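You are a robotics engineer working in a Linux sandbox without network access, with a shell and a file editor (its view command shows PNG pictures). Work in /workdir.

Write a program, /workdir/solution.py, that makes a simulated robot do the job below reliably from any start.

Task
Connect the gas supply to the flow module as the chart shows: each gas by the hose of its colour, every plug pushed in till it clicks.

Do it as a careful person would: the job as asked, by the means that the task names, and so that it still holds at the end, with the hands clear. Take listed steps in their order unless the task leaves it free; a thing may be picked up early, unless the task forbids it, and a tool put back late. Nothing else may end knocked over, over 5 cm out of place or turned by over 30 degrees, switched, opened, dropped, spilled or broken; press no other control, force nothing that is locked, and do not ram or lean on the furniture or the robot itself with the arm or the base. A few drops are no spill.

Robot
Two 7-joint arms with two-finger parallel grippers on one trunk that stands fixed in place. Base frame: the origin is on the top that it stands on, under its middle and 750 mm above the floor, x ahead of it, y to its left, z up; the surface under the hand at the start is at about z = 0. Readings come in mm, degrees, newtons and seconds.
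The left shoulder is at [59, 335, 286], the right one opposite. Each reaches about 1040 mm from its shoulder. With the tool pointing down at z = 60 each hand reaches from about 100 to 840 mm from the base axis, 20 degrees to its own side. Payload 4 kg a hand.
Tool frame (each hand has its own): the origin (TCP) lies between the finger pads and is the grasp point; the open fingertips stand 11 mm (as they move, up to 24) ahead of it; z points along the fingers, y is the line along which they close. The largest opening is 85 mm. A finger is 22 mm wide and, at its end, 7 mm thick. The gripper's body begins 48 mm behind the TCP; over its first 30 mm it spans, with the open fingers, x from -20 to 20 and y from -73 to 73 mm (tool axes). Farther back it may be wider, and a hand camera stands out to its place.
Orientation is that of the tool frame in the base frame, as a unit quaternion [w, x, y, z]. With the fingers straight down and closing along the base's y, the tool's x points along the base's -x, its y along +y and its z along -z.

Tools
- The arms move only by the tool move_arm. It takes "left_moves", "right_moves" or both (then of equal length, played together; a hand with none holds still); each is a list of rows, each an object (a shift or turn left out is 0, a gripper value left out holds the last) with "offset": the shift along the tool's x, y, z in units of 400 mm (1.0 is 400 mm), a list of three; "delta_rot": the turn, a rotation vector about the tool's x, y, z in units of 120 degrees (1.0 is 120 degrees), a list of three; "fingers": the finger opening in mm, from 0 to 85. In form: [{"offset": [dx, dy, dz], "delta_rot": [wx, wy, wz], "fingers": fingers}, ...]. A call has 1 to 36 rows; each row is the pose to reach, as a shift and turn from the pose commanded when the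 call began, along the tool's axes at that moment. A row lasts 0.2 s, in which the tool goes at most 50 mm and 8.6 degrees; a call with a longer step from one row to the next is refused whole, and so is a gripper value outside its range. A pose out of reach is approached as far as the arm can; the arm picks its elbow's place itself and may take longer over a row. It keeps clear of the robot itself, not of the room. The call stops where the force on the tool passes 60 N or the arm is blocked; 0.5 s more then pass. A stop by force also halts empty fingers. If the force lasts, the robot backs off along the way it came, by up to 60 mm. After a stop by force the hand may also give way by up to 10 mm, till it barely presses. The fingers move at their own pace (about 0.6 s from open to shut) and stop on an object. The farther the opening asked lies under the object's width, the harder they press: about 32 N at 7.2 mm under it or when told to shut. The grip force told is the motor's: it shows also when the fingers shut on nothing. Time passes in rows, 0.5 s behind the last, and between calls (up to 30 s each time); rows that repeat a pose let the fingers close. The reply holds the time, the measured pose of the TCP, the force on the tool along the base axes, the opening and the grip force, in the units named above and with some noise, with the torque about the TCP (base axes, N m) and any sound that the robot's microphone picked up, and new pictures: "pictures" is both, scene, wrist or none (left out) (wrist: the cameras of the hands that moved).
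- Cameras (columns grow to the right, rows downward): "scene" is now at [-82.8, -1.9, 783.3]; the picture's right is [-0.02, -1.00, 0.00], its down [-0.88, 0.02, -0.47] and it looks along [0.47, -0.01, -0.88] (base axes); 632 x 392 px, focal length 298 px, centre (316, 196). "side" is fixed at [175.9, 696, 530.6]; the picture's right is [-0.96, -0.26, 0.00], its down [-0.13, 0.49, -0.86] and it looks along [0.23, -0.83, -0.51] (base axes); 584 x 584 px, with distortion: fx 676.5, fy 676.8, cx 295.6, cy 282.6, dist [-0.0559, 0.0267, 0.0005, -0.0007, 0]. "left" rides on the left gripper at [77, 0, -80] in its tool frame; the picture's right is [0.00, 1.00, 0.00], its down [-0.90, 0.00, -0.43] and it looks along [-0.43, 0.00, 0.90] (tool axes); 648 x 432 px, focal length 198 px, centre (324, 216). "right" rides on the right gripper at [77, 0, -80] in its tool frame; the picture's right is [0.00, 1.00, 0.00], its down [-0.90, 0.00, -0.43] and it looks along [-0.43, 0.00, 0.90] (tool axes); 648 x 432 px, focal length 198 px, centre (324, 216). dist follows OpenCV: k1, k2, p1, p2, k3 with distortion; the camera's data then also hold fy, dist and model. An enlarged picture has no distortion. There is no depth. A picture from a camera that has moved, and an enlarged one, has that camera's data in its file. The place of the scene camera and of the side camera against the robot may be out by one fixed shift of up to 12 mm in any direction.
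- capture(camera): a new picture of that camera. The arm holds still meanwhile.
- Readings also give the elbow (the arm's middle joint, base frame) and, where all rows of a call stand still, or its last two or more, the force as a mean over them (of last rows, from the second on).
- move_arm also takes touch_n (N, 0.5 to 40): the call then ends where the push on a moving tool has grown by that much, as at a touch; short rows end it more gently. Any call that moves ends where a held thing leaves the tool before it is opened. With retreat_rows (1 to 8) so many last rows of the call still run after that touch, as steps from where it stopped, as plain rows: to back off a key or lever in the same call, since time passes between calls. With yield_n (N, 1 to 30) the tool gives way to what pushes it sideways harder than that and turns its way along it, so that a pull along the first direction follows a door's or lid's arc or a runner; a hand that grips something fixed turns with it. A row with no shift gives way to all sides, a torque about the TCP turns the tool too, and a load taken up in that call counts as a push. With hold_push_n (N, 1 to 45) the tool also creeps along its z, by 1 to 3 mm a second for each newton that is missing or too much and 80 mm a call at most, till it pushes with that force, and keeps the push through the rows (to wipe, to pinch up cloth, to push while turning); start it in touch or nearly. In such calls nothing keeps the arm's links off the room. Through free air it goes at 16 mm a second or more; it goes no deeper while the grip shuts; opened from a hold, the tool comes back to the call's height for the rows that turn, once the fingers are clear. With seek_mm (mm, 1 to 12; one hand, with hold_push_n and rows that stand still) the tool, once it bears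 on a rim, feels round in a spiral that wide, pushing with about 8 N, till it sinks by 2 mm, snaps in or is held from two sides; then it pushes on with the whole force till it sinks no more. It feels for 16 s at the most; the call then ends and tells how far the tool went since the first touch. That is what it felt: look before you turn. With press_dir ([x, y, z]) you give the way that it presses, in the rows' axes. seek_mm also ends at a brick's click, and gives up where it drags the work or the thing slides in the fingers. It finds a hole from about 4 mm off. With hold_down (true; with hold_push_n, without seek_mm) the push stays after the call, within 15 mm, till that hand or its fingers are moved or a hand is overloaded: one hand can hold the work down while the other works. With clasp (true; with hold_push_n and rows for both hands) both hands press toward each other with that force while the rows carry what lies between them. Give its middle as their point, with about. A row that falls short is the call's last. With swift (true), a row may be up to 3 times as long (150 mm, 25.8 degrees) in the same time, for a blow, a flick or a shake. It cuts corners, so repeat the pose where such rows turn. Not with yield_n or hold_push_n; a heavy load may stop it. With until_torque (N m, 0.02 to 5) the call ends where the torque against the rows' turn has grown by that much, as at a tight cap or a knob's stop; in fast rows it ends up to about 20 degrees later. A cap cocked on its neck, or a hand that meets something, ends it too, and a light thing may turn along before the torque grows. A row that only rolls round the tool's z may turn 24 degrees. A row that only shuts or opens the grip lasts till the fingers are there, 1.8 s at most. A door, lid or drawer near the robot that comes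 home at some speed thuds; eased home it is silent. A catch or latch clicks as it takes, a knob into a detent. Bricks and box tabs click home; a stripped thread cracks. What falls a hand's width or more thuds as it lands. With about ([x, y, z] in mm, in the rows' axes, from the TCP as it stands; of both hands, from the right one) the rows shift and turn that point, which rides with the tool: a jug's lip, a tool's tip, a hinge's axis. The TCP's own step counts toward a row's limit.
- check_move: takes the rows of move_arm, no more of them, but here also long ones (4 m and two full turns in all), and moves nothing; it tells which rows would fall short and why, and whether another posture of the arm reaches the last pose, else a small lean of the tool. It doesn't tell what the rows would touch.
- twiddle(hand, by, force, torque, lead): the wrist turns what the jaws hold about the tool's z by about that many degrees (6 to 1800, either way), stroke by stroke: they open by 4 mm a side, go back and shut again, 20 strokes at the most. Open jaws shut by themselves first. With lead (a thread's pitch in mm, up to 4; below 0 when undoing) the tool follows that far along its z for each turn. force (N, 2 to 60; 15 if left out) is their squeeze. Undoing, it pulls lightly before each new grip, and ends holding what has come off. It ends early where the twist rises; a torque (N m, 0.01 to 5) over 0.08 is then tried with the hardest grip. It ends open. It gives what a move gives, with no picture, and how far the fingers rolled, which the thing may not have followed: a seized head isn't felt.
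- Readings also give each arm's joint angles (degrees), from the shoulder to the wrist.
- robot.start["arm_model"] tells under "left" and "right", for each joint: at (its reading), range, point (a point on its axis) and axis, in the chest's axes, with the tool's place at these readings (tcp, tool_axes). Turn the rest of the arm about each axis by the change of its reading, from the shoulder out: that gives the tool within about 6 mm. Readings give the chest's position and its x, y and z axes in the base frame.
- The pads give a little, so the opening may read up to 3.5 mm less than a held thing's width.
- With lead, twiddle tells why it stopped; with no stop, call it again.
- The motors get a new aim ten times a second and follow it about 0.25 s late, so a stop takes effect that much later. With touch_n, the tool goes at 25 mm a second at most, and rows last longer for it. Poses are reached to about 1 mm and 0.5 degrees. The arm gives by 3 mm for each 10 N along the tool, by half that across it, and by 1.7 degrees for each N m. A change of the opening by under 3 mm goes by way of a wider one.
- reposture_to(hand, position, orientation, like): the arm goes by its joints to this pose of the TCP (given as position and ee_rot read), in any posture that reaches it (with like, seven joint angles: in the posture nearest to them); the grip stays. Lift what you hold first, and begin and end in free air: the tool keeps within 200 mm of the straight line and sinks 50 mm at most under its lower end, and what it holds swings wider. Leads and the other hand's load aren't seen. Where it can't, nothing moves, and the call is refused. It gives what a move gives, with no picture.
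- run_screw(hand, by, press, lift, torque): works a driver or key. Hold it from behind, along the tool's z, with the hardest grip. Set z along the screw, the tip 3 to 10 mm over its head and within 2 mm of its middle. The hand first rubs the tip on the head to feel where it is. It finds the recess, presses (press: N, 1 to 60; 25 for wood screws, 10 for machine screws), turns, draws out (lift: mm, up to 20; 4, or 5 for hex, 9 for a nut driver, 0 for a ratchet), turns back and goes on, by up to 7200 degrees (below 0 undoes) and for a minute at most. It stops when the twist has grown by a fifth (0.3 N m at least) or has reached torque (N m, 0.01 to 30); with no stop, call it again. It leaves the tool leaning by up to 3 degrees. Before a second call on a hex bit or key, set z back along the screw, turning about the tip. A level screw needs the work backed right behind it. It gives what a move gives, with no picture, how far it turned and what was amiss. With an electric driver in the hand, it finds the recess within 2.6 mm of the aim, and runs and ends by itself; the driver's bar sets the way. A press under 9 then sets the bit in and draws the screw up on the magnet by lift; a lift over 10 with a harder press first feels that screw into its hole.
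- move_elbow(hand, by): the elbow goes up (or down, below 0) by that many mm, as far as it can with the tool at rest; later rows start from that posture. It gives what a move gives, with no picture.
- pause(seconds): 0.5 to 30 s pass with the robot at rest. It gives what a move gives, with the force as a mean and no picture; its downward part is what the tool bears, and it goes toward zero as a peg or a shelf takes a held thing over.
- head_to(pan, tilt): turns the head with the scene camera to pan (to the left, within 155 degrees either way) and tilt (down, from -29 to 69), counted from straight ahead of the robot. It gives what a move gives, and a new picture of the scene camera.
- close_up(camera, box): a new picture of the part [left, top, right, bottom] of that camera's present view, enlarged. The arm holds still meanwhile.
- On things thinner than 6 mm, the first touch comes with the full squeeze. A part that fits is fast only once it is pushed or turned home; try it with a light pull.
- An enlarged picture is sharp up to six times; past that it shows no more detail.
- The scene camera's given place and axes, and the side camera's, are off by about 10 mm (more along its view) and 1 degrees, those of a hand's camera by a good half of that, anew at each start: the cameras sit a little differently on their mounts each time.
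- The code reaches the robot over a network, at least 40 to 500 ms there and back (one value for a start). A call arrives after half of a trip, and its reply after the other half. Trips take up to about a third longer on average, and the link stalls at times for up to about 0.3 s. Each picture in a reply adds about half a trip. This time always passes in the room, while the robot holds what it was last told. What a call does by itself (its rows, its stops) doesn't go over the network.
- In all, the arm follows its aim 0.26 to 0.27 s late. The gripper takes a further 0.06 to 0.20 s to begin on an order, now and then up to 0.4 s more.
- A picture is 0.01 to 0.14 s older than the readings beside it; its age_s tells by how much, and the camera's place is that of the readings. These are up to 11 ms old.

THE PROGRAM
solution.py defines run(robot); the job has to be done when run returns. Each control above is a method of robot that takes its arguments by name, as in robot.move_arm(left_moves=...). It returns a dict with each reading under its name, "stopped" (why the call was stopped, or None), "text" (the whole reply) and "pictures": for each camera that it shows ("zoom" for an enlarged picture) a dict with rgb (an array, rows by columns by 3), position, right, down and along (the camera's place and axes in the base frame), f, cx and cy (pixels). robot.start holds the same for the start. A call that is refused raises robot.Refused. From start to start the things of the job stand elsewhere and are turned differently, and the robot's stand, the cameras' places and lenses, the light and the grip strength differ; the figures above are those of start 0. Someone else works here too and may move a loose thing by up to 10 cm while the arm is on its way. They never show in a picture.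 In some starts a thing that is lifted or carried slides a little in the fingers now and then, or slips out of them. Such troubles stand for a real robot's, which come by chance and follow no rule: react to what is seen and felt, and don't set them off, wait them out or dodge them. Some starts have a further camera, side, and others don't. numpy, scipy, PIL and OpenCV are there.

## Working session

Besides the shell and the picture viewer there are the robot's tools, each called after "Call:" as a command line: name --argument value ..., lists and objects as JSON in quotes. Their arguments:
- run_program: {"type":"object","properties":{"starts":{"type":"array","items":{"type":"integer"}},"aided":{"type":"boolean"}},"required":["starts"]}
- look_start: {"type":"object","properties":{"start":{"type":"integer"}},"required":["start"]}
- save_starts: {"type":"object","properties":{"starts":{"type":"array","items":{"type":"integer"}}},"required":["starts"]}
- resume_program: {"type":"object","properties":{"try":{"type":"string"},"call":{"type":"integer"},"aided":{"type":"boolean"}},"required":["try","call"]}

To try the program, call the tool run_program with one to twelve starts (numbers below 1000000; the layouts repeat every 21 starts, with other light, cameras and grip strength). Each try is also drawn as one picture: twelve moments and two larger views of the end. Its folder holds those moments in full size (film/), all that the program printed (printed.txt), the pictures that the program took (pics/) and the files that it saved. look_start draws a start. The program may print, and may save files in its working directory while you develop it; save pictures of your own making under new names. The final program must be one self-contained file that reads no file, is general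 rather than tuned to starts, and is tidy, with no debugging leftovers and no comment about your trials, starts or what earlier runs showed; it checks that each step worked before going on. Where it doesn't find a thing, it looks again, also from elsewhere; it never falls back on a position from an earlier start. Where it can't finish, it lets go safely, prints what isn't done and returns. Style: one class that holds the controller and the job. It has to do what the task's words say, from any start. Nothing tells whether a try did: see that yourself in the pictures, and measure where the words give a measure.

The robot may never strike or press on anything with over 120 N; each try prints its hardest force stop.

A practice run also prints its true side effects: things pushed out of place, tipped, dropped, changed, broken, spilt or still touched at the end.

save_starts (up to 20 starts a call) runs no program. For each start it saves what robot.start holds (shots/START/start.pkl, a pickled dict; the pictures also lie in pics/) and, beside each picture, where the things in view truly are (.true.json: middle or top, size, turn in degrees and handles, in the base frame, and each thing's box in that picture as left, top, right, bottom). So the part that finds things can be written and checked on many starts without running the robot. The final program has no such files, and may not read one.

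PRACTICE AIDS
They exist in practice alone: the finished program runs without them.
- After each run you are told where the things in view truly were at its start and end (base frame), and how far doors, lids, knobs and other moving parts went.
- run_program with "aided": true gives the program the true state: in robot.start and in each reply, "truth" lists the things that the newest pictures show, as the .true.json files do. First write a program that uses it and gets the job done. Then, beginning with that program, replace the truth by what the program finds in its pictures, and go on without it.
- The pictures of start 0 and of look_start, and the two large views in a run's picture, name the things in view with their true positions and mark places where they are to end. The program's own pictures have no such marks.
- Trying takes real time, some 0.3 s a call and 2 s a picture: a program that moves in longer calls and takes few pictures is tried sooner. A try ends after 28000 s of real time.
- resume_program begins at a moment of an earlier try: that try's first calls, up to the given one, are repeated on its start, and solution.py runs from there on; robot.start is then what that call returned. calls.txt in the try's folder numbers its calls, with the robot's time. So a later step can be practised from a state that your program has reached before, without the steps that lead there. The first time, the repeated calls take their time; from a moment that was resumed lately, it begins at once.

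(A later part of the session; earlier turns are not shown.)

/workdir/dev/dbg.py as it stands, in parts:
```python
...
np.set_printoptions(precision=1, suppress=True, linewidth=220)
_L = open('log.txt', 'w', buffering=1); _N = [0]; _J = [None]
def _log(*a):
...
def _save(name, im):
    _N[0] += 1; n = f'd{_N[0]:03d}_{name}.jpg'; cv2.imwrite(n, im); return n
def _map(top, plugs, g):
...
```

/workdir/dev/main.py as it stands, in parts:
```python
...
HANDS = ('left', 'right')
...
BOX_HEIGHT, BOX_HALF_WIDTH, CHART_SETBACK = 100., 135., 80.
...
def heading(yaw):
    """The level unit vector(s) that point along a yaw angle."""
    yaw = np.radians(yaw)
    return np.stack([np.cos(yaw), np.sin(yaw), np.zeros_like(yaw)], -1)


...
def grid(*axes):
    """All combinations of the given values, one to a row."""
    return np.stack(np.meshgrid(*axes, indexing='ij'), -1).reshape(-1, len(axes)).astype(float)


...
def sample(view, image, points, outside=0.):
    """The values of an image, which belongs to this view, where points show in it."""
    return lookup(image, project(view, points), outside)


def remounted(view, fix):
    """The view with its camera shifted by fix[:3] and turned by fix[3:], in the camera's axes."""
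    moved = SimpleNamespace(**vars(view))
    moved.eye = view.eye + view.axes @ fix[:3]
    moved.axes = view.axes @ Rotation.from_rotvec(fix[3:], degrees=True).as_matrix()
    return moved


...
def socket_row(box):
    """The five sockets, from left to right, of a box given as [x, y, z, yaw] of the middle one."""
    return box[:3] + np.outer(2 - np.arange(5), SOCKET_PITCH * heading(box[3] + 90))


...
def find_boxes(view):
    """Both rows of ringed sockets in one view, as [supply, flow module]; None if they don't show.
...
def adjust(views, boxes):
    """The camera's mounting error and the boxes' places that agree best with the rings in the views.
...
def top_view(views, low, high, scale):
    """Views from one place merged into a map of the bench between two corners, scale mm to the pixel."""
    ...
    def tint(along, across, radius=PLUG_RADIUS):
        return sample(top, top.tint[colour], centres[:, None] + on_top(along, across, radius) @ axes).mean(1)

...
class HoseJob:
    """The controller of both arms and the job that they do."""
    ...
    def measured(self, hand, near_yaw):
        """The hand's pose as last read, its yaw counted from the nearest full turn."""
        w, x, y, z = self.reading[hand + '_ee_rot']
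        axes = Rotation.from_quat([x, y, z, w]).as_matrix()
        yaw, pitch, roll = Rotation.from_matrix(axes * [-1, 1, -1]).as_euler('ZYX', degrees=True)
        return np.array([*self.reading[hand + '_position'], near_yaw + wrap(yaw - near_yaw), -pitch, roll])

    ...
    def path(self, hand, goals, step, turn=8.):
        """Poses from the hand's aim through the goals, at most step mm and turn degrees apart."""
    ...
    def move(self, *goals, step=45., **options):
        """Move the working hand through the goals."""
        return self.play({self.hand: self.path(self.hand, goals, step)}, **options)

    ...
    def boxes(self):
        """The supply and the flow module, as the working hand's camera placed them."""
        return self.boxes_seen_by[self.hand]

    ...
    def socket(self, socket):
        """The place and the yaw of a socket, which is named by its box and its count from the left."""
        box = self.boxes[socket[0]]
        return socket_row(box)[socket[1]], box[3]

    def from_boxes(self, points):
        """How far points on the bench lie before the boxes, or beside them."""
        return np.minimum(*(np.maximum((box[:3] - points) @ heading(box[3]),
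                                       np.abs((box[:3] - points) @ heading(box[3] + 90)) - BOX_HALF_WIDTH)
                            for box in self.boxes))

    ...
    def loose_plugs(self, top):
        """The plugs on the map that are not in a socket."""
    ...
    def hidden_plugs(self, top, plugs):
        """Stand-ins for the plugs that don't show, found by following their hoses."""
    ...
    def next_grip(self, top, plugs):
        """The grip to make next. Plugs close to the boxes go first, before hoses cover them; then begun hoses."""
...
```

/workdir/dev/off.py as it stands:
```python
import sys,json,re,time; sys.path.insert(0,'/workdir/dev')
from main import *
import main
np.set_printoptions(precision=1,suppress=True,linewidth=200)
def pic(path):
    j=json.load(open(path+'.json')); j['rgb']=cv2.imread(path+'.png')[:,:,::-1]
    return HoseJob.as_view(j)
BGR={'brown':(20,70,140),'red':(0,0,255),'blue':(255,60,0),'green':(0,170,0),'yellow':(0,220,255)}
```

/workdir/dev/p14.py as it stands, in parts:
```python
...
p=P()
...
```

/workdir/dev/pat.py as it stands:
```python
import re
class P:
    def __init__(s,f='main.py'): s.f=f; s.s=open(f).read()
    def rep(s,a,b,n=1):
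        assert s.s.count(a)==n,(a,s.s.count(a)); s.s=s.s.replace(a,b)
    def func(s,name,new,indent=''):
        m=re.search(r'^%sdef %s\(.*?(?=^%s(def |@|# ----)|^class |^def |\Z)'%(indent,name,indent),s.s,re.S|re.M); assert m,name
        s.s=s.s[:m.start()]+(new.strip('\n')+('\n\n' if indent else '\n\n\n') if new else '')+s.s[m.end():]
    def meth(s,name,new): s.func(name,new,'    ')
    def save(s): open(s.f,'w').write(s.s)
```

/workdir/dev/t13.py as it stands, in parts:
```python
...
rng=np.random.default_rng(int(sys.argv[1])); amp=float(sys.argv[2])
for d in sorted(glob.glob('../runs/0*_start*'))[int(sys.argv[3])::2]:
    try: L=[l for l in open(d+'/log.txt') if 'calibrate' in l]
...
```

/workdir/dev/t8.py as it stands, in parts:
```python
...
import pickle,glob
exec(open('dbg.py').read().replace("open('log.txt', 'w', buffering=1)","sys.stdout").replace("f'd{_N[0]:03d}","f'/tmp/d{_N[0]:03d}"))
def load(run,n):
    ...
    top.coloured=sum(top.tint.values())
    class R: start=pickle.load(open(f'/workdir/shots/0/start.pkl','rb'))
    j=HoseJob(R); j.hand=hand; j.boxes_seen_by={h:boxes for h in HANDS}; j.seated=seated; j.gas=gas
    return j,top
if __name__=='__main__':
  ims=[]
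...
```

View /tmp/a.png

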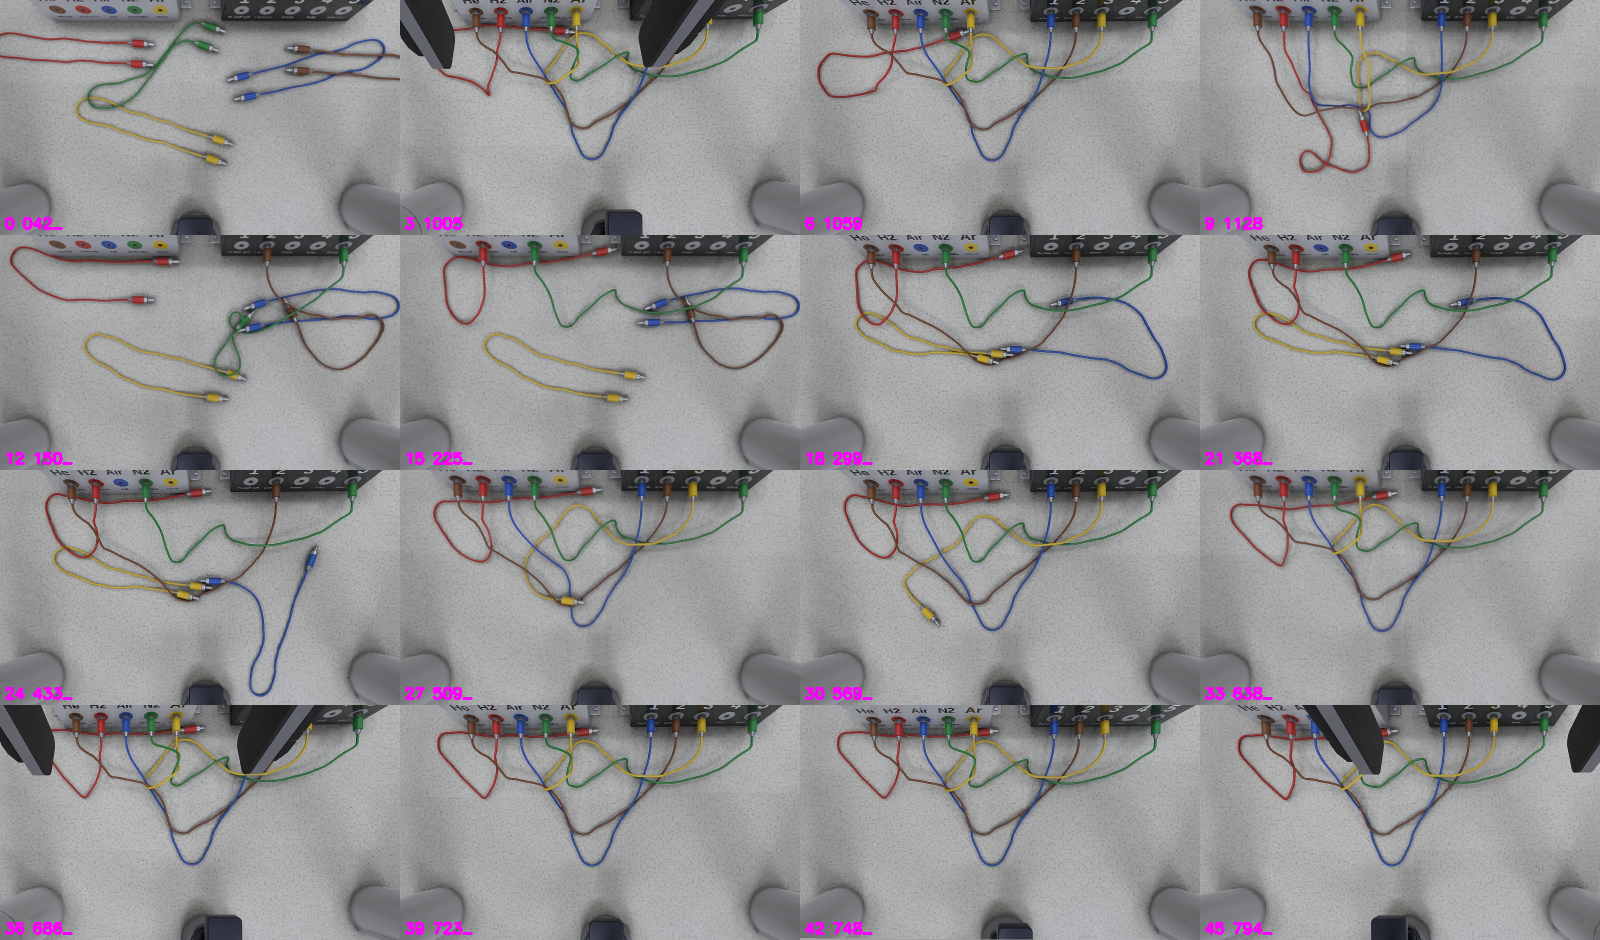

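```bash
cd /workdir/dev; cat > rs.py <<'E'
# rebuild survey maps and plans from the pictures of a clean run: rs.py RUN n n ...
from off import *
import glob,os,pickle
exec(open('dbg.py').read().replace("open('log.txt', 'w', buffering=1)","sys.stdout").replace("f'd{_N[0]:03d}","f'/tmp/d{_N[0]:03d}"))
class Run:
    def __init__(s,run):
        s.d=d='../runs/'+run; s.Z=Z=sorted(glob.glob(d+'/pics/*_zoom.json'),key=lambda z:int(os.path.basename(z).split('_')[0]))
        s.J=J=[json.load(open(z)) for z in Z]; s.S=[]; k=0
        while k<len(Z)-3:
            if 400<J[k]['position'][2]<520 and all(np.abs(np.array(J[k+i]['position'])-J[k]['position']).max()<2 for i in range(4)): s.S.append(k); k+=4
            else: k+=1
        s.cal={}
        for h,hand in enumerate(HANDS):
            V=[pic(z[:-5]) for z in Z[1+5*h:6+5*h]]; s.cal[hand]=adjust(V,find_boxes(V[0]))
    def load(s,n):
        class R: start=pickle.load(open(f'/workdir/shots/0/start.pkl','rb'))
        j=HoseJob(R); j.boxes_seen_by={h:s.cal[h][1] for h in HANDS}
        j.gas={(k//5,k%5):c for k,c in enumerate('brown red blue green yellow blue brown yellow red green'.split())}
        best=None
        for hand in HANDS:
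            j.hand=hand; V=[remounted(pic(s.Z[s.S[n]+i][:-5]),s.cal[hand][0]) for i in range(4)]
            top=top_view(V,(-20,-520),(j.boxes[:,0].mean()+40,520),1.)
            rings=sum(float(sample(top,top.coloured,p[None]+grid([0],[-9,9],[0])).sum()) for p in socket_row(j.boxes[0]))
            if best is None or rings>best[0]: best=rings,hand,top
        _,j.hand,top=best
        j.seated={so for so,c in j.gas.items() if sample(top,top.tint[c],j.socket(so)[0]+grid([-26,-20,-14],[-3,0,3],[6])).mean()>.6}
        return j,top
if __name__=='__main__':
    r=Run(sys.argv[1]); ims=[]
    if len(sys.argv)==2:
        for n,k in enumerate(r.S):
            nxt=(r.S+[len(r.Z)])[n+1]; out=[]
            for q in range(k+4,nxt):
                e,a=np.array(r.J[q]['position']),np.array(r.J[q]['along']); p=e+a*(7-e[2])/a[2]
                out.append(f"eye{e.round().astype(int).tolist()}")
            print(n,os.path.basename(r.Z[k])[:4],np.round(r.J[k]['position'][:2]),*out)
    for n in map(int,sys.argv[2:]):
        j,top=r.load(n); plugs=j.loose_plugs(top); g=j.next_grip(top,plugs+(j.hidden_plugs(top,plugs) if not plugs else []))
        im=cv2.resize(_map(top,plugs,g)[:400,130:-190],(533,296),interpolation=cv2.INTER_AREA); cv2.putText(im,str(n),(4,290),0,.5,(255,0,255),2); ims.append(im)
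    while len(ims)%3: ims.append(ims[0]*0)
    if ims: cv2.imwrite('/tmp/a.png',np.vstack([np.hstack(ims[i:i+3]) for i in range(0,len(ims),3)]))
E
python rs.py 032_start3003 | cut -c1-150; python rs.py 032_start3003 0 1 2 3 4 5 6 7 8 | cut -c1-200
```

```text
0 042_ [192.   2.] eye[308, 37, 203]
1 066_ [191.   2.] eye[297, 188, 189]
2 087_ [192.   1.] eye[287, -278, 189] eye[281, -317, 146] eye[271, -130, 116]
3 121_ [192.  -2.] eye[307, 48, 202] eye[297, 80, 163] eye[286, -266, 131]
4 150_ [192.   0.] eye[334, 202, 203] eye[328, 238, 163] eye[287, 202, 130]
5 177_ [191.   1.] eye[175, -7, 213]
6 199_ [191.   1.] eye[340, 4, 204] eye[375, 8, 161] eye[288, 109, 129]
7 225_ [191.   1.] eye[182, -335, 214]
8 248_ [193.  -1.] eye[185, -20, 205] eye[166, 2, 163]
9 273_ [193.  -2.] eye[179, 45, 203] eye[150, 66, 162] eye[287, 245, 126]
10 299_ [193.  -1.] eye[255, 184, 205]
11 325_ [192.   0.] eye[252, 188, 214]
12 348_ [193.  -1.] eye[299, 308, 204]
13 368_ [193.  -1.] eye[305, 309, 204]
14 389_ [193.  -1.] eye[292, 313, 192]
15 411_ [191.   1.] eye[251, -285, 213]
16 433_ [192.  -2.] eye[203, -170, 204] eye[168, -169, 163] eye[288, -84, 131]
17 458_ [193.  -1.] eye[194, -72, 201] eye[167, -87, 162] eye[289, 155, 125]
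18 483_ [194.  -2.] eye[269, 102, 203] eye[262, 136, 163] eye[290, -174, 129]
19 509_ [191.   0.] eye[262, 181, 214]
20 529_ [192.   1.] eye[300, 340, 203]
21 549_ [194.  -2.] eye[307, 314, 204]
22 569_ [192.  -1.] eye[294, 320, 191]
23 592_ [191.   1.] eye[244, 218, 203] eye[266, 242, 161] eye[290, 63, 131]
24 617_ [192.   0.] eye[229, 280, 213]
25 638_ [191.   1.] eye[295, 345, 204]
26 659_ [193.  -1.] eye[316, 330, 204]
27 680_ [194.  -1.]
28 686_ [178. 128.] eye[291, 153, 249] eye[292, -177, 250]
29 698_ [ 178. -132.]
30 704_ [234.  58.] eye[312, 330, 203]
31 723_ [194.  -1.]
32 730_ [178. 129.] eye[291, 153, 249] eye[291, -176, 250]
33 742_ [ 178. -132.]
34 748_ [233.  59.] eye[309, 349, 203]
35 768_ [193.  -1.]
36 774_ [178. 129.] eye[291, 154, 250] eye[291, -177, 250]
37 794_ [ 177. -131.] eye[293, 291, 212]
38 813_ [193.  -1.] eye[281, 346, 204]
39 832_ [192.   2.] eye[333, 366, 214]
40 851_ [190.   1.] eye[268, 319, 192]
41 873_ [191.   1.]
42 879_ [176. 131.] eye[285, 322, 192]
43 898_ [191.   1.] eye[303, 327, 212]
44 920_ [194.  -2.]
45 926_ [179. 129.] eye[290, 154, 250] eye[290, -176, 250]
46 938_ [ 177. -130.] eye[213, 241, 214]
47 960_ [191.   0.] eye[293, 361, 203]
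48 981_ [193.  -1.] eye[282, 362, 214]
49 999_ [193.  -0.]
50 1005 [178. 129.] eye[291, 152, 250] eye[291, -177, 250]
51 1017 [ 177. -131.] eye[338, 339, 215]
52 1039 [191.   1.] eye[362, 205, 213]
53 1059 [194.  -1.] eye[314, 344, 204]
54 1082 [191.   0.] eye[242, 116, 205] eye[212, 107, 162]
55 1107 [191.   1.] eye[94, 166, 214]
56 1128 [191.   0.] eye[91, 70, 214]
57 1147 [190.   0.] eye[96, -72, 204] eye[62, -82, 162] eye[286, -223, 130] eye[290, 153, 250] eye[291, -177, 250]
[0] NEXT seated 0 loose 10 green at [408.5 -26.7] yaw -110 sc 1.66 -> (1, 4) right reach 57 pose [396.9  29.7  24.9  -4.8   8.    0. ] open 47 cost 4.42 run 0 /tmp/d001_map.jpg
[0] NEXT seated 0 loose 10 red at [375.1 113.1] yaw -93 sc 1.64 -> (0, 1) right reach 0 pose [370.8 120.8  25.8 -43.   18.    0. ] open 44 cost 3.98 run 0 /tmp/d002_map.jpg
[0] NEXT seated 0 loose 10 brown at [ 364.5 -206.5] yaw 82 sc 1.63 -> (1, 1) left reach 0 pose [ 360.  -210.6   25.8   42.2   18.     0. ] open 44 cost 4.13 run 18 /tmp/d003_map.jpg
[0] NEXT seated 1 loose 9 brown at [ 308.6 -181.5] yaw 39 sc 1.41 -> (0, 0) left reach 49 pose [ 266.7 -206.    23.6   25.5    0.     0. ] open 20 cost 2.87 run 0 /tmp/d004_map.jpg
[0] NEXT seated 2 loose 8 red at [333.7 113.1] yaw -91 sc 1.64 -> (0, 1) right reach 0 pose [333.8 115.6  24.9 -91.2   8.    0. ] open 25 cost 0.30 run 0 /tmp/d005_map.jpg
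[0] NEXT seated 3 loose 7 green at [291.7 -91.1] yaw -42 sc 1.53 -> (0, 3) right reach 64 pose [242.  -51.   23.6 -33.    0.    0. ] open 20 cost 2.94 run 0 /tmp/d006_map.jpg
[0] NEXT seated 3 loose 7 green at [256.1  26.9] yaw 165 sc 1.57 -> (0, 3) right reach 0 pose [ 258.6   26.2   24.9 -195.     8.     0. ] open 25 cost 0.65 run 0 /tmp/d007_map.jpg
[0] NEXT seated 4 loose 6 brown at [ 311.1 -181.5] yaw 20 sc 1.23 -> (0, 0) left reach 133 pose [ 204.2 -260.    23.6   73.8    0.     0. ] open 20 cost 4.65 run 0 /tmp/d008_map.jpg
[0] NEXT seated 4 loose 6 brown at [238.8 -92.9] yaw -55 sc 1.56 -> (0, 0) left reach 0 pose [237.4 -90.8  24.9 -55.2   8.    0. ] open 25 cost 1.58 run 30 /tmp/d009_map.jpg
```

View /tmp/a.png

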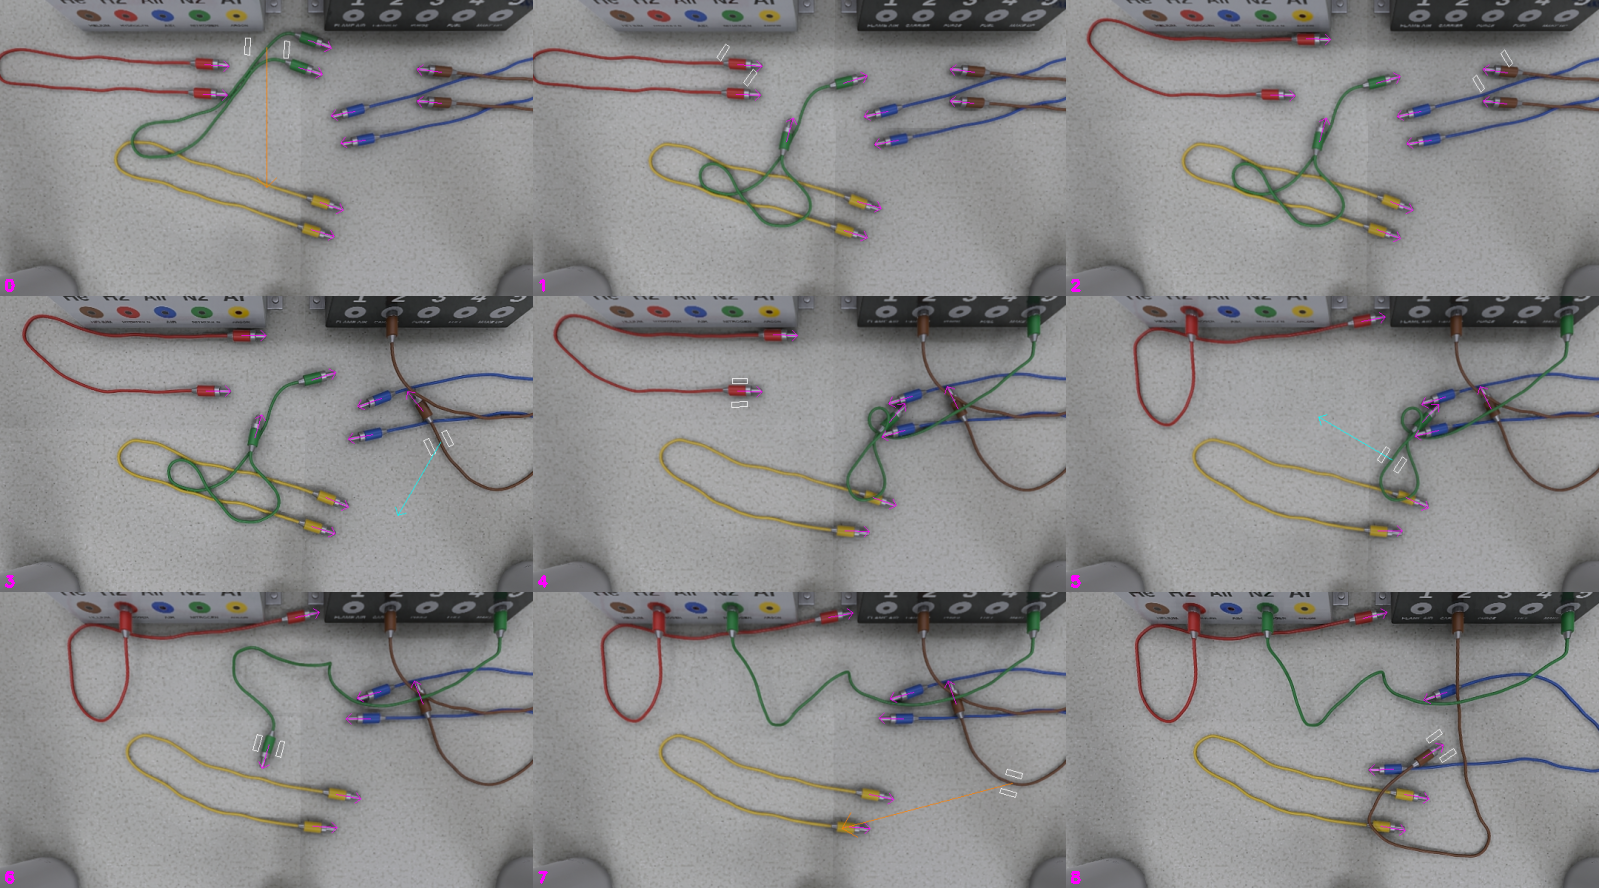

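```bash
cd /workdir/dev; python rs.py 032_start3003 10 12 20 25 26 39 52 53 54 | cut -c1-200; head -0 /dev/null; sed -n '55,75p' ../runs/032_start3003/calls.txt | tr '\n' ';'
```

```text
[0] NEXT seated 5 loose 5 red at [425.8  -6.7] yaw -77 sc 1.63 -> (1, 3) right reach 243 pose [336.9 218.9  24.9  23.7   8.    0. ] open 47 cost 24.49 run 0 /tmp/d001_map.jpg
[0] NEXT seated 5 loose 5 red at [426.2  -6.9] yaw -77 sc 1.64 -> (1, 3) left reach 304 pose [387.5 295.2  24.9  -8.8   8.    0. ] open 26 cost 15.35 run 0 /tmp/d002_map.jpg
[0] NEXT seated 8 loose 2 red at [419.1  19.5] yaw -83 sc 1.60 -> (1, 3) left reach 299 pose [386.1 317.2  24.9 -14.8   8.    0. ] open 26 cost 14.96 run 0 /tmp/d003_map.jpg
[0] NEXT seated 9 loose 1 red at [411.1  28.5] yaw -83 sc 1.60 -> (1, 3) left reach 297 pose [379.8 324.6  24.9 -14.8   8.    0. ] open 26 cost 16.81 run 0 /tmp/d004_map.jpg
[0] NEXT seated 9 loose 1 red at [409.2  35.1] yaw -87 sc 1.51 -> (1, 3) left reach 296 pose [404.1 331.4  24.9  -0.5   8.    0. ] open 34 cost 19.16 run 0 /tmp/d005_map.jpg
[0] NEXT seated 9 loose 1 red at [409.5  23.5] yaw -83 sc 1.60 -> (1, 3) right reach 273 pose [347.8 289.2  23.6 -78.9   0.    0. ] open 20 cost 13.55 run 0 /tmp/d006_map.jpg
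[0] NEXT seated 9 loose 1 red at [399.5 102.7] yaw -74 sc 1.55 -> (1, 3) right reach 183 pose [359.  281.3  23.6 -87.9   0.    0. ] open 13 cost 11.72 run 0 /tmp/d007_map.jpg
[0] NEXT seated 9 loose 1 red at [395.2  99.5] yaw -70 sc 1.66 -> (1, 3) left reach 198 pose [357.9 293.8  23.6  82.8   0.    0. ] open 13 cost 10.98 run 0 /tmp/d008_map.jpg
[0] NEXT seated 9 loose 1 red at [331.9 135.9] yaw 22 sc 1.07 -> (1, 3) right reach 152 pose [182.8 104.3  23.6   4.2   0.    0. ] open 20 cost 4.74 run 0 /tmp/d009_map.jpg
55 92.5 s close_up;56 92.7 s close_up;57 99.7 s reposture_to;58 101.1 s move_arm;59 101.2 s close_up;60 101.8 s check_move;61 103.4 s move_arm;62 105.9 s move_arm;63 107.1 s move_arm;64 109.0 s move_arm;65 110.2 s pause;66 111.8 s move_arm;67 113.0 s pause;68 116.7 s reposture_to;69 118.1 s move_arm;70 118.3 s close_up;71 118.4 s close_up;72 118.6 s close_up;73 118.8 s close_up;74 125.8 s move_arm;75 127.0 s pause;
```

View /tmp/a.png

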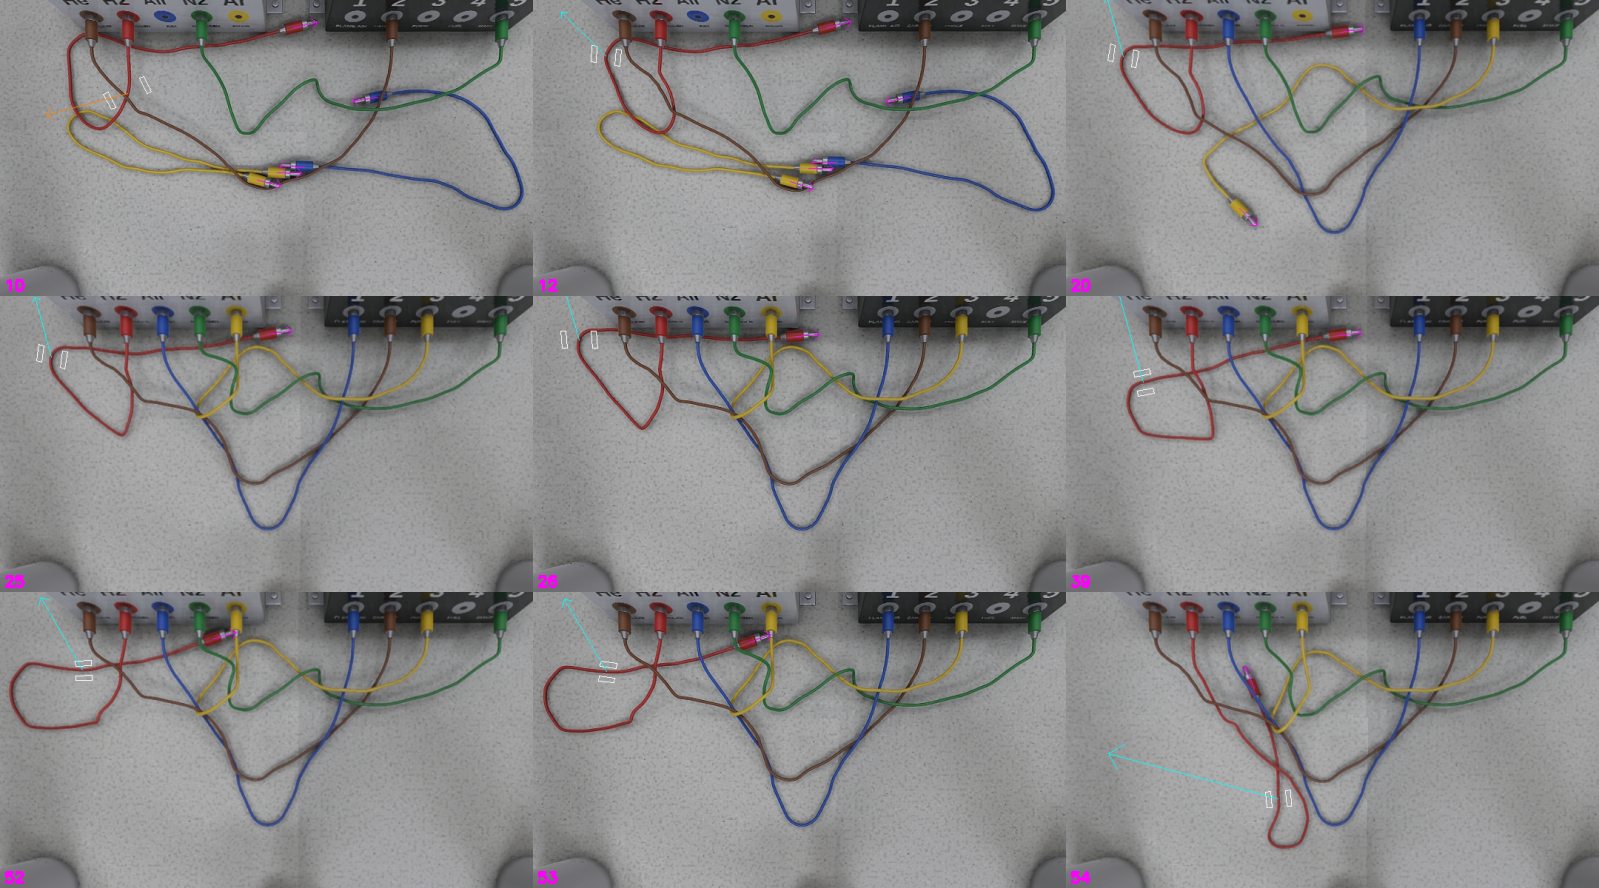

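```bash
cd /workdir/dev; ls; cat > p16.py <<'E'
from pat import P
p=P()
p.rep("np.abs(aside) - 250]), before + CHART_SETBACK]","beside]), before + CHART_SETBACK]")
p.rep('''            gaps += [np.maximum.reduce([before, height''','''            beside = np.abs(aside) - BOX_HALF_WIDTH - BRACKET_WIDTH
            gaps += [np.maximum.reduce([before, height''')
p.rep("BOX_HEIGHT, BOX_HALF_WIDTH, CHART_SETBACK = 100., 135., 80.","BOX_HEIGHT, BOX_HALF_WIDTH, BRACKET_WIDTH, CHART_SETBACK = 100., 135., 25., 80.")
p.rep('''        edges = [45 - self.from_boxes(points), 110 - points[..., 0], aside - 365]
''','''        edges = [45 - (box[:3] - points) @ heading(box[3]) for box in self.boxes] + [110 - points[..., 0], aside - 365]
''')
p.rep("MOST_STEPS = 60","MOST_STEPS = 90")
p.save()
E
python p16.py; python rs.py 032_start3003 2 4 5 10 12 20 25 39 52 | cut -c1-200
```

```text
at.py
base.py
dbg.py
e1.py
e2.py
e3.py
e4.py
e5.py
e6.py
e7.py
e8.py
exp1.py
exp2.py
exp3.py
ext.py
geo.py
kin.py
lg.py
lgs.sh
main.py
main_v0.py
main_v1.py
main_v10.py
main_v2.py
main_v3.py
main_v4.py
main_v5.py
main_v6.py
main_v7.py
main_v7b.py
main_v8.py
main_v9.py
mm.py
mont.py
nn.py
off.py
p1.py
p10.py
p11.py
p12.py
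p13.py
p14.py
p15.py
p2.py
p3.py
p4.py
p5.py
p6.py
p7.py
p8.py
p9.py
pat.py
rs.py
short.py
st.py
stats.py
t1.py
t10.py
t11.py
t12.py
t13.py
t2.py
t3.py
t4.py
t4b.py
t5.py
t6.py
t7.py
t8.py
t9.py
[0] NEXT seated 0 loose 10 red at [409.7  65.5] yaw -91 sc 1.64 -> (0, 1) left reach 295 pose [420.7 362.3  25.7 -27.6  16.    0. ] open 20 cost 15.16 run 0 /tmp/d001_map.jpg
[0] NEXT seated 2 loose 8 red at [410.1  65.5] yaw -92 sc 1.61 -> (0, 1) left reach 295 pose [421.4 362.2  25.7 -19.3  16.    0. ] open 26 cost 14.58 run 0 /tmp/d002_map.jpg
[0] NEXT seated 3 loose 7 green at [291.7 -91.1] yaw -42 sc 1.53 -> (0, 3) right reach 64 pose [242.  -51.   23.6 -33.    0.    0. ] open 20 cost 2.94 run 0 /tmp/d003_map.jpg
[0] NEXT seated 5 loose 5 red at [425.8  -6.7] yaw -77 sc 1.63 -> (1, 3) right reach 243 pose [336.9 218.9  24.9  23.7   8.    0. ] open 47 cost 24.46 run 0 /tmp/d004_map.jpg
[0] NEXT seated 5 loose 5 red at [426.2  -6.9] yaw -77 sc 1.64 -> (1, 3) left reach 304 pose [387.5 295.2  24.9  -8.8   8.    0. ] open 26 cost 18.46 run 0 /tmp/d005_map.jpg
[0] NEXT seated 8 loose 2 red at [419.1  19.5] yaw -83 sc 1.60 -> (1, 3) left reach 299 pose [386.1 317.2  24.9 -14.8   8.    0. ] open 26 cost 15.71 run 0 /tmp/d006_map.jpg
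[0] NEXT seated 9 loose 1 red at [411.1  28.5] yaw -83 sc 1.60 -> (1, 3) left reach 286 pose [389.7 318.2  25.7 -45.8  16.    0. ] open 34 cost 18.07 run 0 /tmp/d007_map.jpg
[0] NEXT seated 9 loose 1 red at [409.5  23.5] yaw -83 sc 1.60 -> (1, 3) right reach 273 pose [347.8 289.2  23.6 -78.9   0.    0. ] open 20 cost 15.28 run 0 /tmp/d008_map.jpg
[0] NEXT seated 9 loose 1 red at [399.5 102.7] yaw -74 sc 1.55 -> (1, 3) right reach 183 pose [359.  281.3  23.6 -87.9   0.    0. ] open 13 cost 11.90 run 0 /tmp/d009_map.jpg
```

View /tmp/a.png

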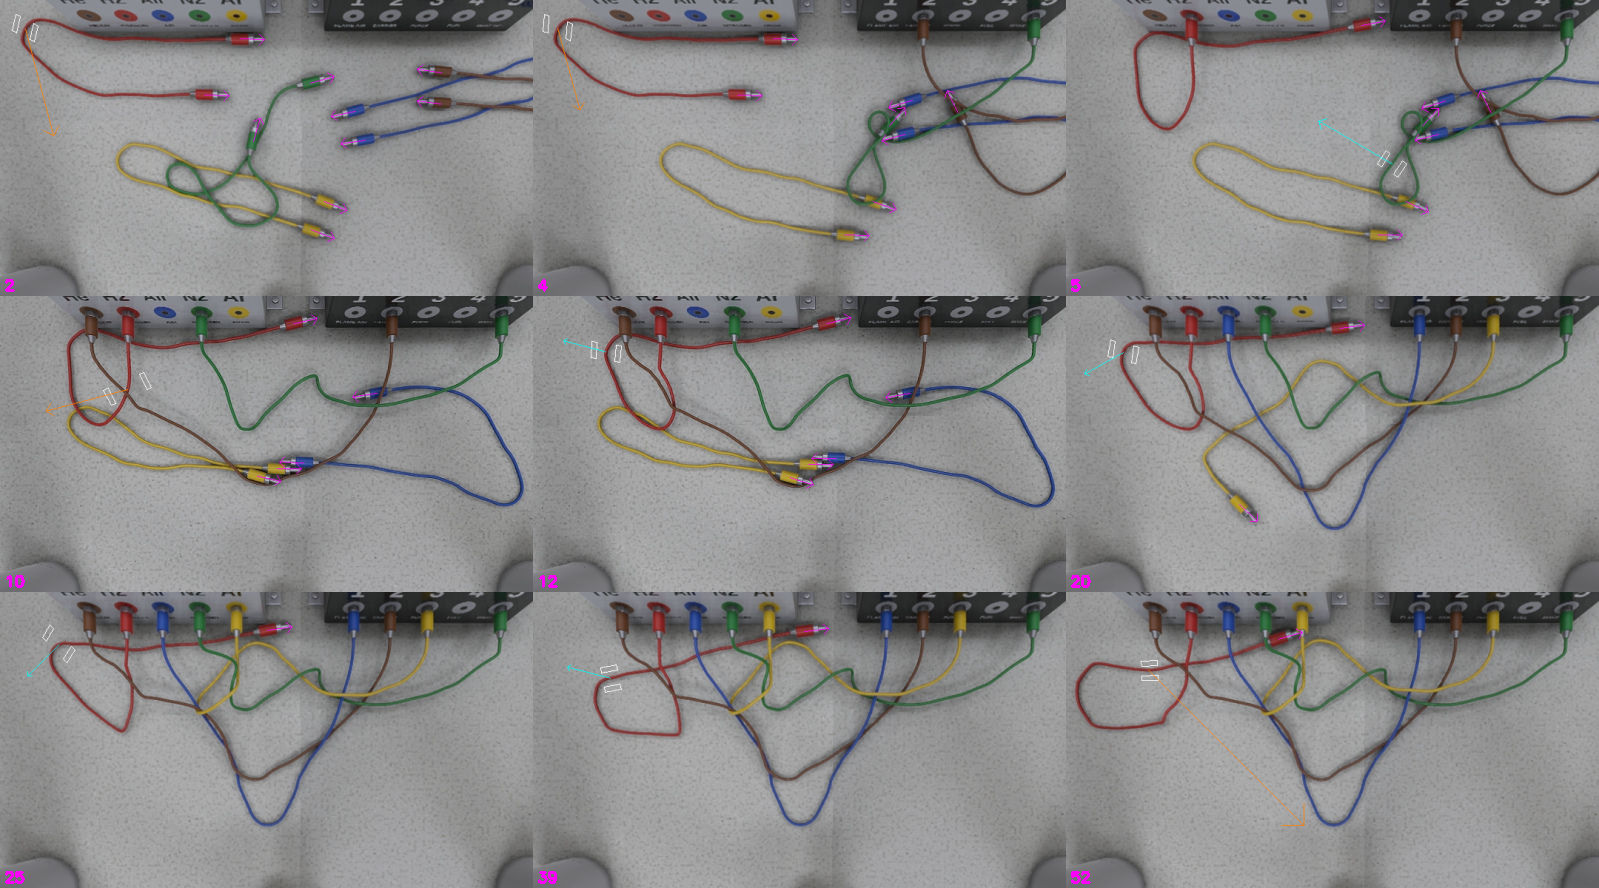

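```bash
cd /workdir/dev; cat > p17.py <<'E'
from pat import P
p=P()
p.rep('''        """For places along the hose, the best way to drag the plug into the open by pinching the hose there."""
''','''        """For places along the hose, the best way to drag the plug into the open by pinching the hose there.

        The more often a plug has been tried in vain, the farther it is to move.
        """
        least_move = np.clip(25 * len(self.tried[plug.colour]), 50, 125)
''')
p.rep("np.clip(50 - np.linalg.norm(chains[-1] - plug.centre, axis=1), 0, None) / 5","10 * np.clip(1 - np.linalg.norm(chains[-1] - plug.centre, axis=1) / least_move, 0, None)")
p.save()
E
python p17.py; sed -i 's/        j,top=r.load(n); plugs/        j,top=r.load(n); j.tried["red"]=[SimpleNamespace(pinch=False,place=np.zeros(3),run=np.zeros(3),hand="left")]*int(os.environ.get("TR",0)); plugs/' rs.py; TR=5 python rs.py 032_start3003 20 25 26 39 47 52 | cut -c1-200;  awk 'length>120{print FNR": "$0}' main.py; grep -ln "capture" *.py
```

```text
[0] NEXT seated 8 loose 2 red at [419.1  19.5] yaw -83 sc 1.60 -> (1, 3) left reach 299 pose [386.1 317.2  24.9 -14.8   8.    0. ] open 26 cost 21.26 run 0 /tmp/d001_map.jpg
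[0] NEXT seated 9 loose 1 red at [411.1  28.5] yaw -83 sc 1.60 -> (1, 3) left reach 286 pose [389.7 318.2  25.7 -45.8  16.    0. ] open 34 cost 23.66 run 0 /tmp/d002_map.jpg
[0] NEXT seated 9 loose 1 red at [409.2  35.1] yaw -87 sc 1.51 -> (1, 3) left reach 296 pose [404.2 332.   24.9 -14.5   8.    0. ] open 26 cost 24.60 run 0 /tmp/d003_map.jpg
[0] NEXT seated 9 loose 1 red at [409.5  23.5] yaw -83 sc 1.60 -> (1, 3) right reach 258 pose [351.5 274.7  23.6 -74.4   0.    0. ] open 20 cost 15.94 run 0 /tmp/d004_map.jpg
[0] NEXT seated 9 loose 1 red at [398.1  71.1] yaw -90 sc 1.30 -> (1, 3) left reach 277 pose [384.5 347.6  23.6  -8.5   0.    0. ] open 26 cost 22.99 run 0 /tmp/d005_map.jpg
[0] NEXT seated 9 loose 1 red at [399.5 102.7] yaw -74 sc 1.55 -> (1, 3) right reach 183 pose [359.  281.3  23.6 -87.9   0.    0. ] open 13 cost 11.90 run 0 /tmp/d006_map.jpg
base.py
e3.py
e4.py
e7.py
e8.py
exp1.py
exp2.py
exp3.py
```

View /tmp/a.png

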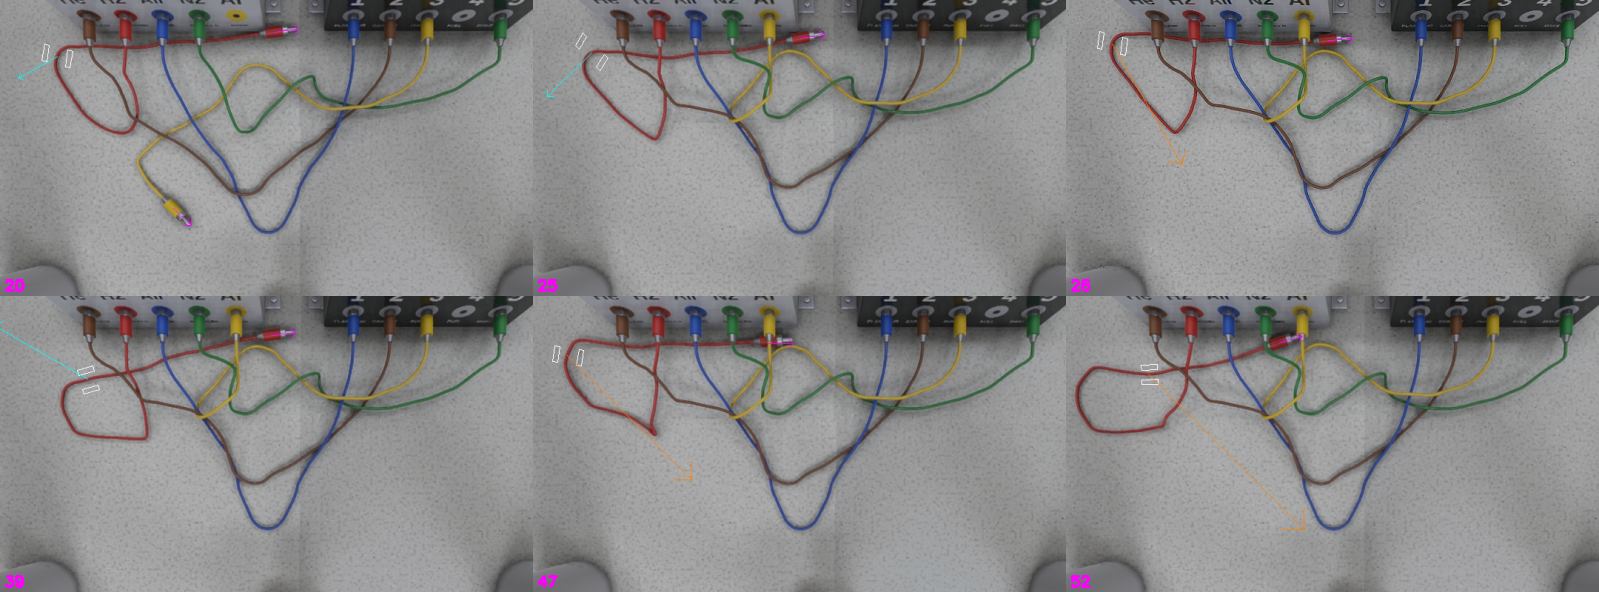

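```bash
cd /workdir/dev; ls; wc -l main.py main_v10.py; diff main_v10.py main.py
```

```text
at.py
base.py
dbg.py
e1.py
e2.py
e3.py
e4.py
e5.py
e6.py
e7.py
e8.py
exp1.py
exp2.py
exp3.py
ext.py
geo.py
kin.py
lg.py
lgs.sh
main.py
main_v0.py
main_v1.py
main_v10.py
main_v2.py
main_v3.py
main_v4.py
main_v5.py
main_v6.py
main_v7.py
main_v7b.py
main_v8.py
main_v9.py
mm.py
mont.py
nn.py
off.py
p1.py
p10.py
p11.py
p12.py
p13.py
p14.py
p15.py
p16.py
p17.py
p2.py
p3.py
p4.py
p5.py
p6.py
p7.py
p8.py
p9.py
pat.py
rs.py
short.py
st.py
stats.py
t1.py
t10.py
t11.py
t12.py
t13.py
t2.py
t3.py
t4.py
t4b.py
t5.py
t6.py
t7.py
t8.py
t9.py
  1241 main.py
  1236 main_v10.py
  2477 total
29c29
< MOST_STEPS = 60
---
> MOST_STEPS = 90
44c44
< BOX_HEIGHT, BOX_HALF_WIDTH, CHART_SETBACK = 100., 135., 80.
---
> BOX_HEIGHT, BOX_HALF_WIDTH, BRACKET_WIDTH, CHART_SETBACK = 100., 135., 25., 80.
769c769,770
<             gaps += [np.maximum.reduce([before, height - BOX_HEIGHT - 4, np.abs(aside) - 250]), before + CHART_SETBACK]
---
>             beside = np.abs(aside) - BOX_HALF_WIDTH - BRACKET_WIDTH
>             gaps += [np.maximum.reduce([before, height - BOX_HEIGHT - 4, beside]), before + CHART_SETBACK]
840c841
<         edges = [45 - self.from_boxes(points), 110 - points[..., 0], aside - 365]
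---
>         edges = [45 - (box[:3] - points) @ heading(box[3]) for box in self.boxes] + [110 - points[..., 0], aside - 365]
933c934,938
<         """For places along the hose, the best way to drag the plug into the open by pinching the hose there."""
---
>         """For places along the hose, the best way to drag the plug into the open by pinching the hose there.
> 
>         The more often a plug has been tried in vain, the farther it is to move.
>         """
>         least_move = np.clip(25 * len(self.tried[plug.colour]), 50, 125)
944c949
<                      + np.clip(50 - np.linalg.norm(chains[-1] - plug.centre, axis=1), 0, None) / 5
---
>                      + 10 * np.clip(1 - np.linalg.norm(chains[-1] - plug.centre, axis=1) / least_move, 0, None)
```

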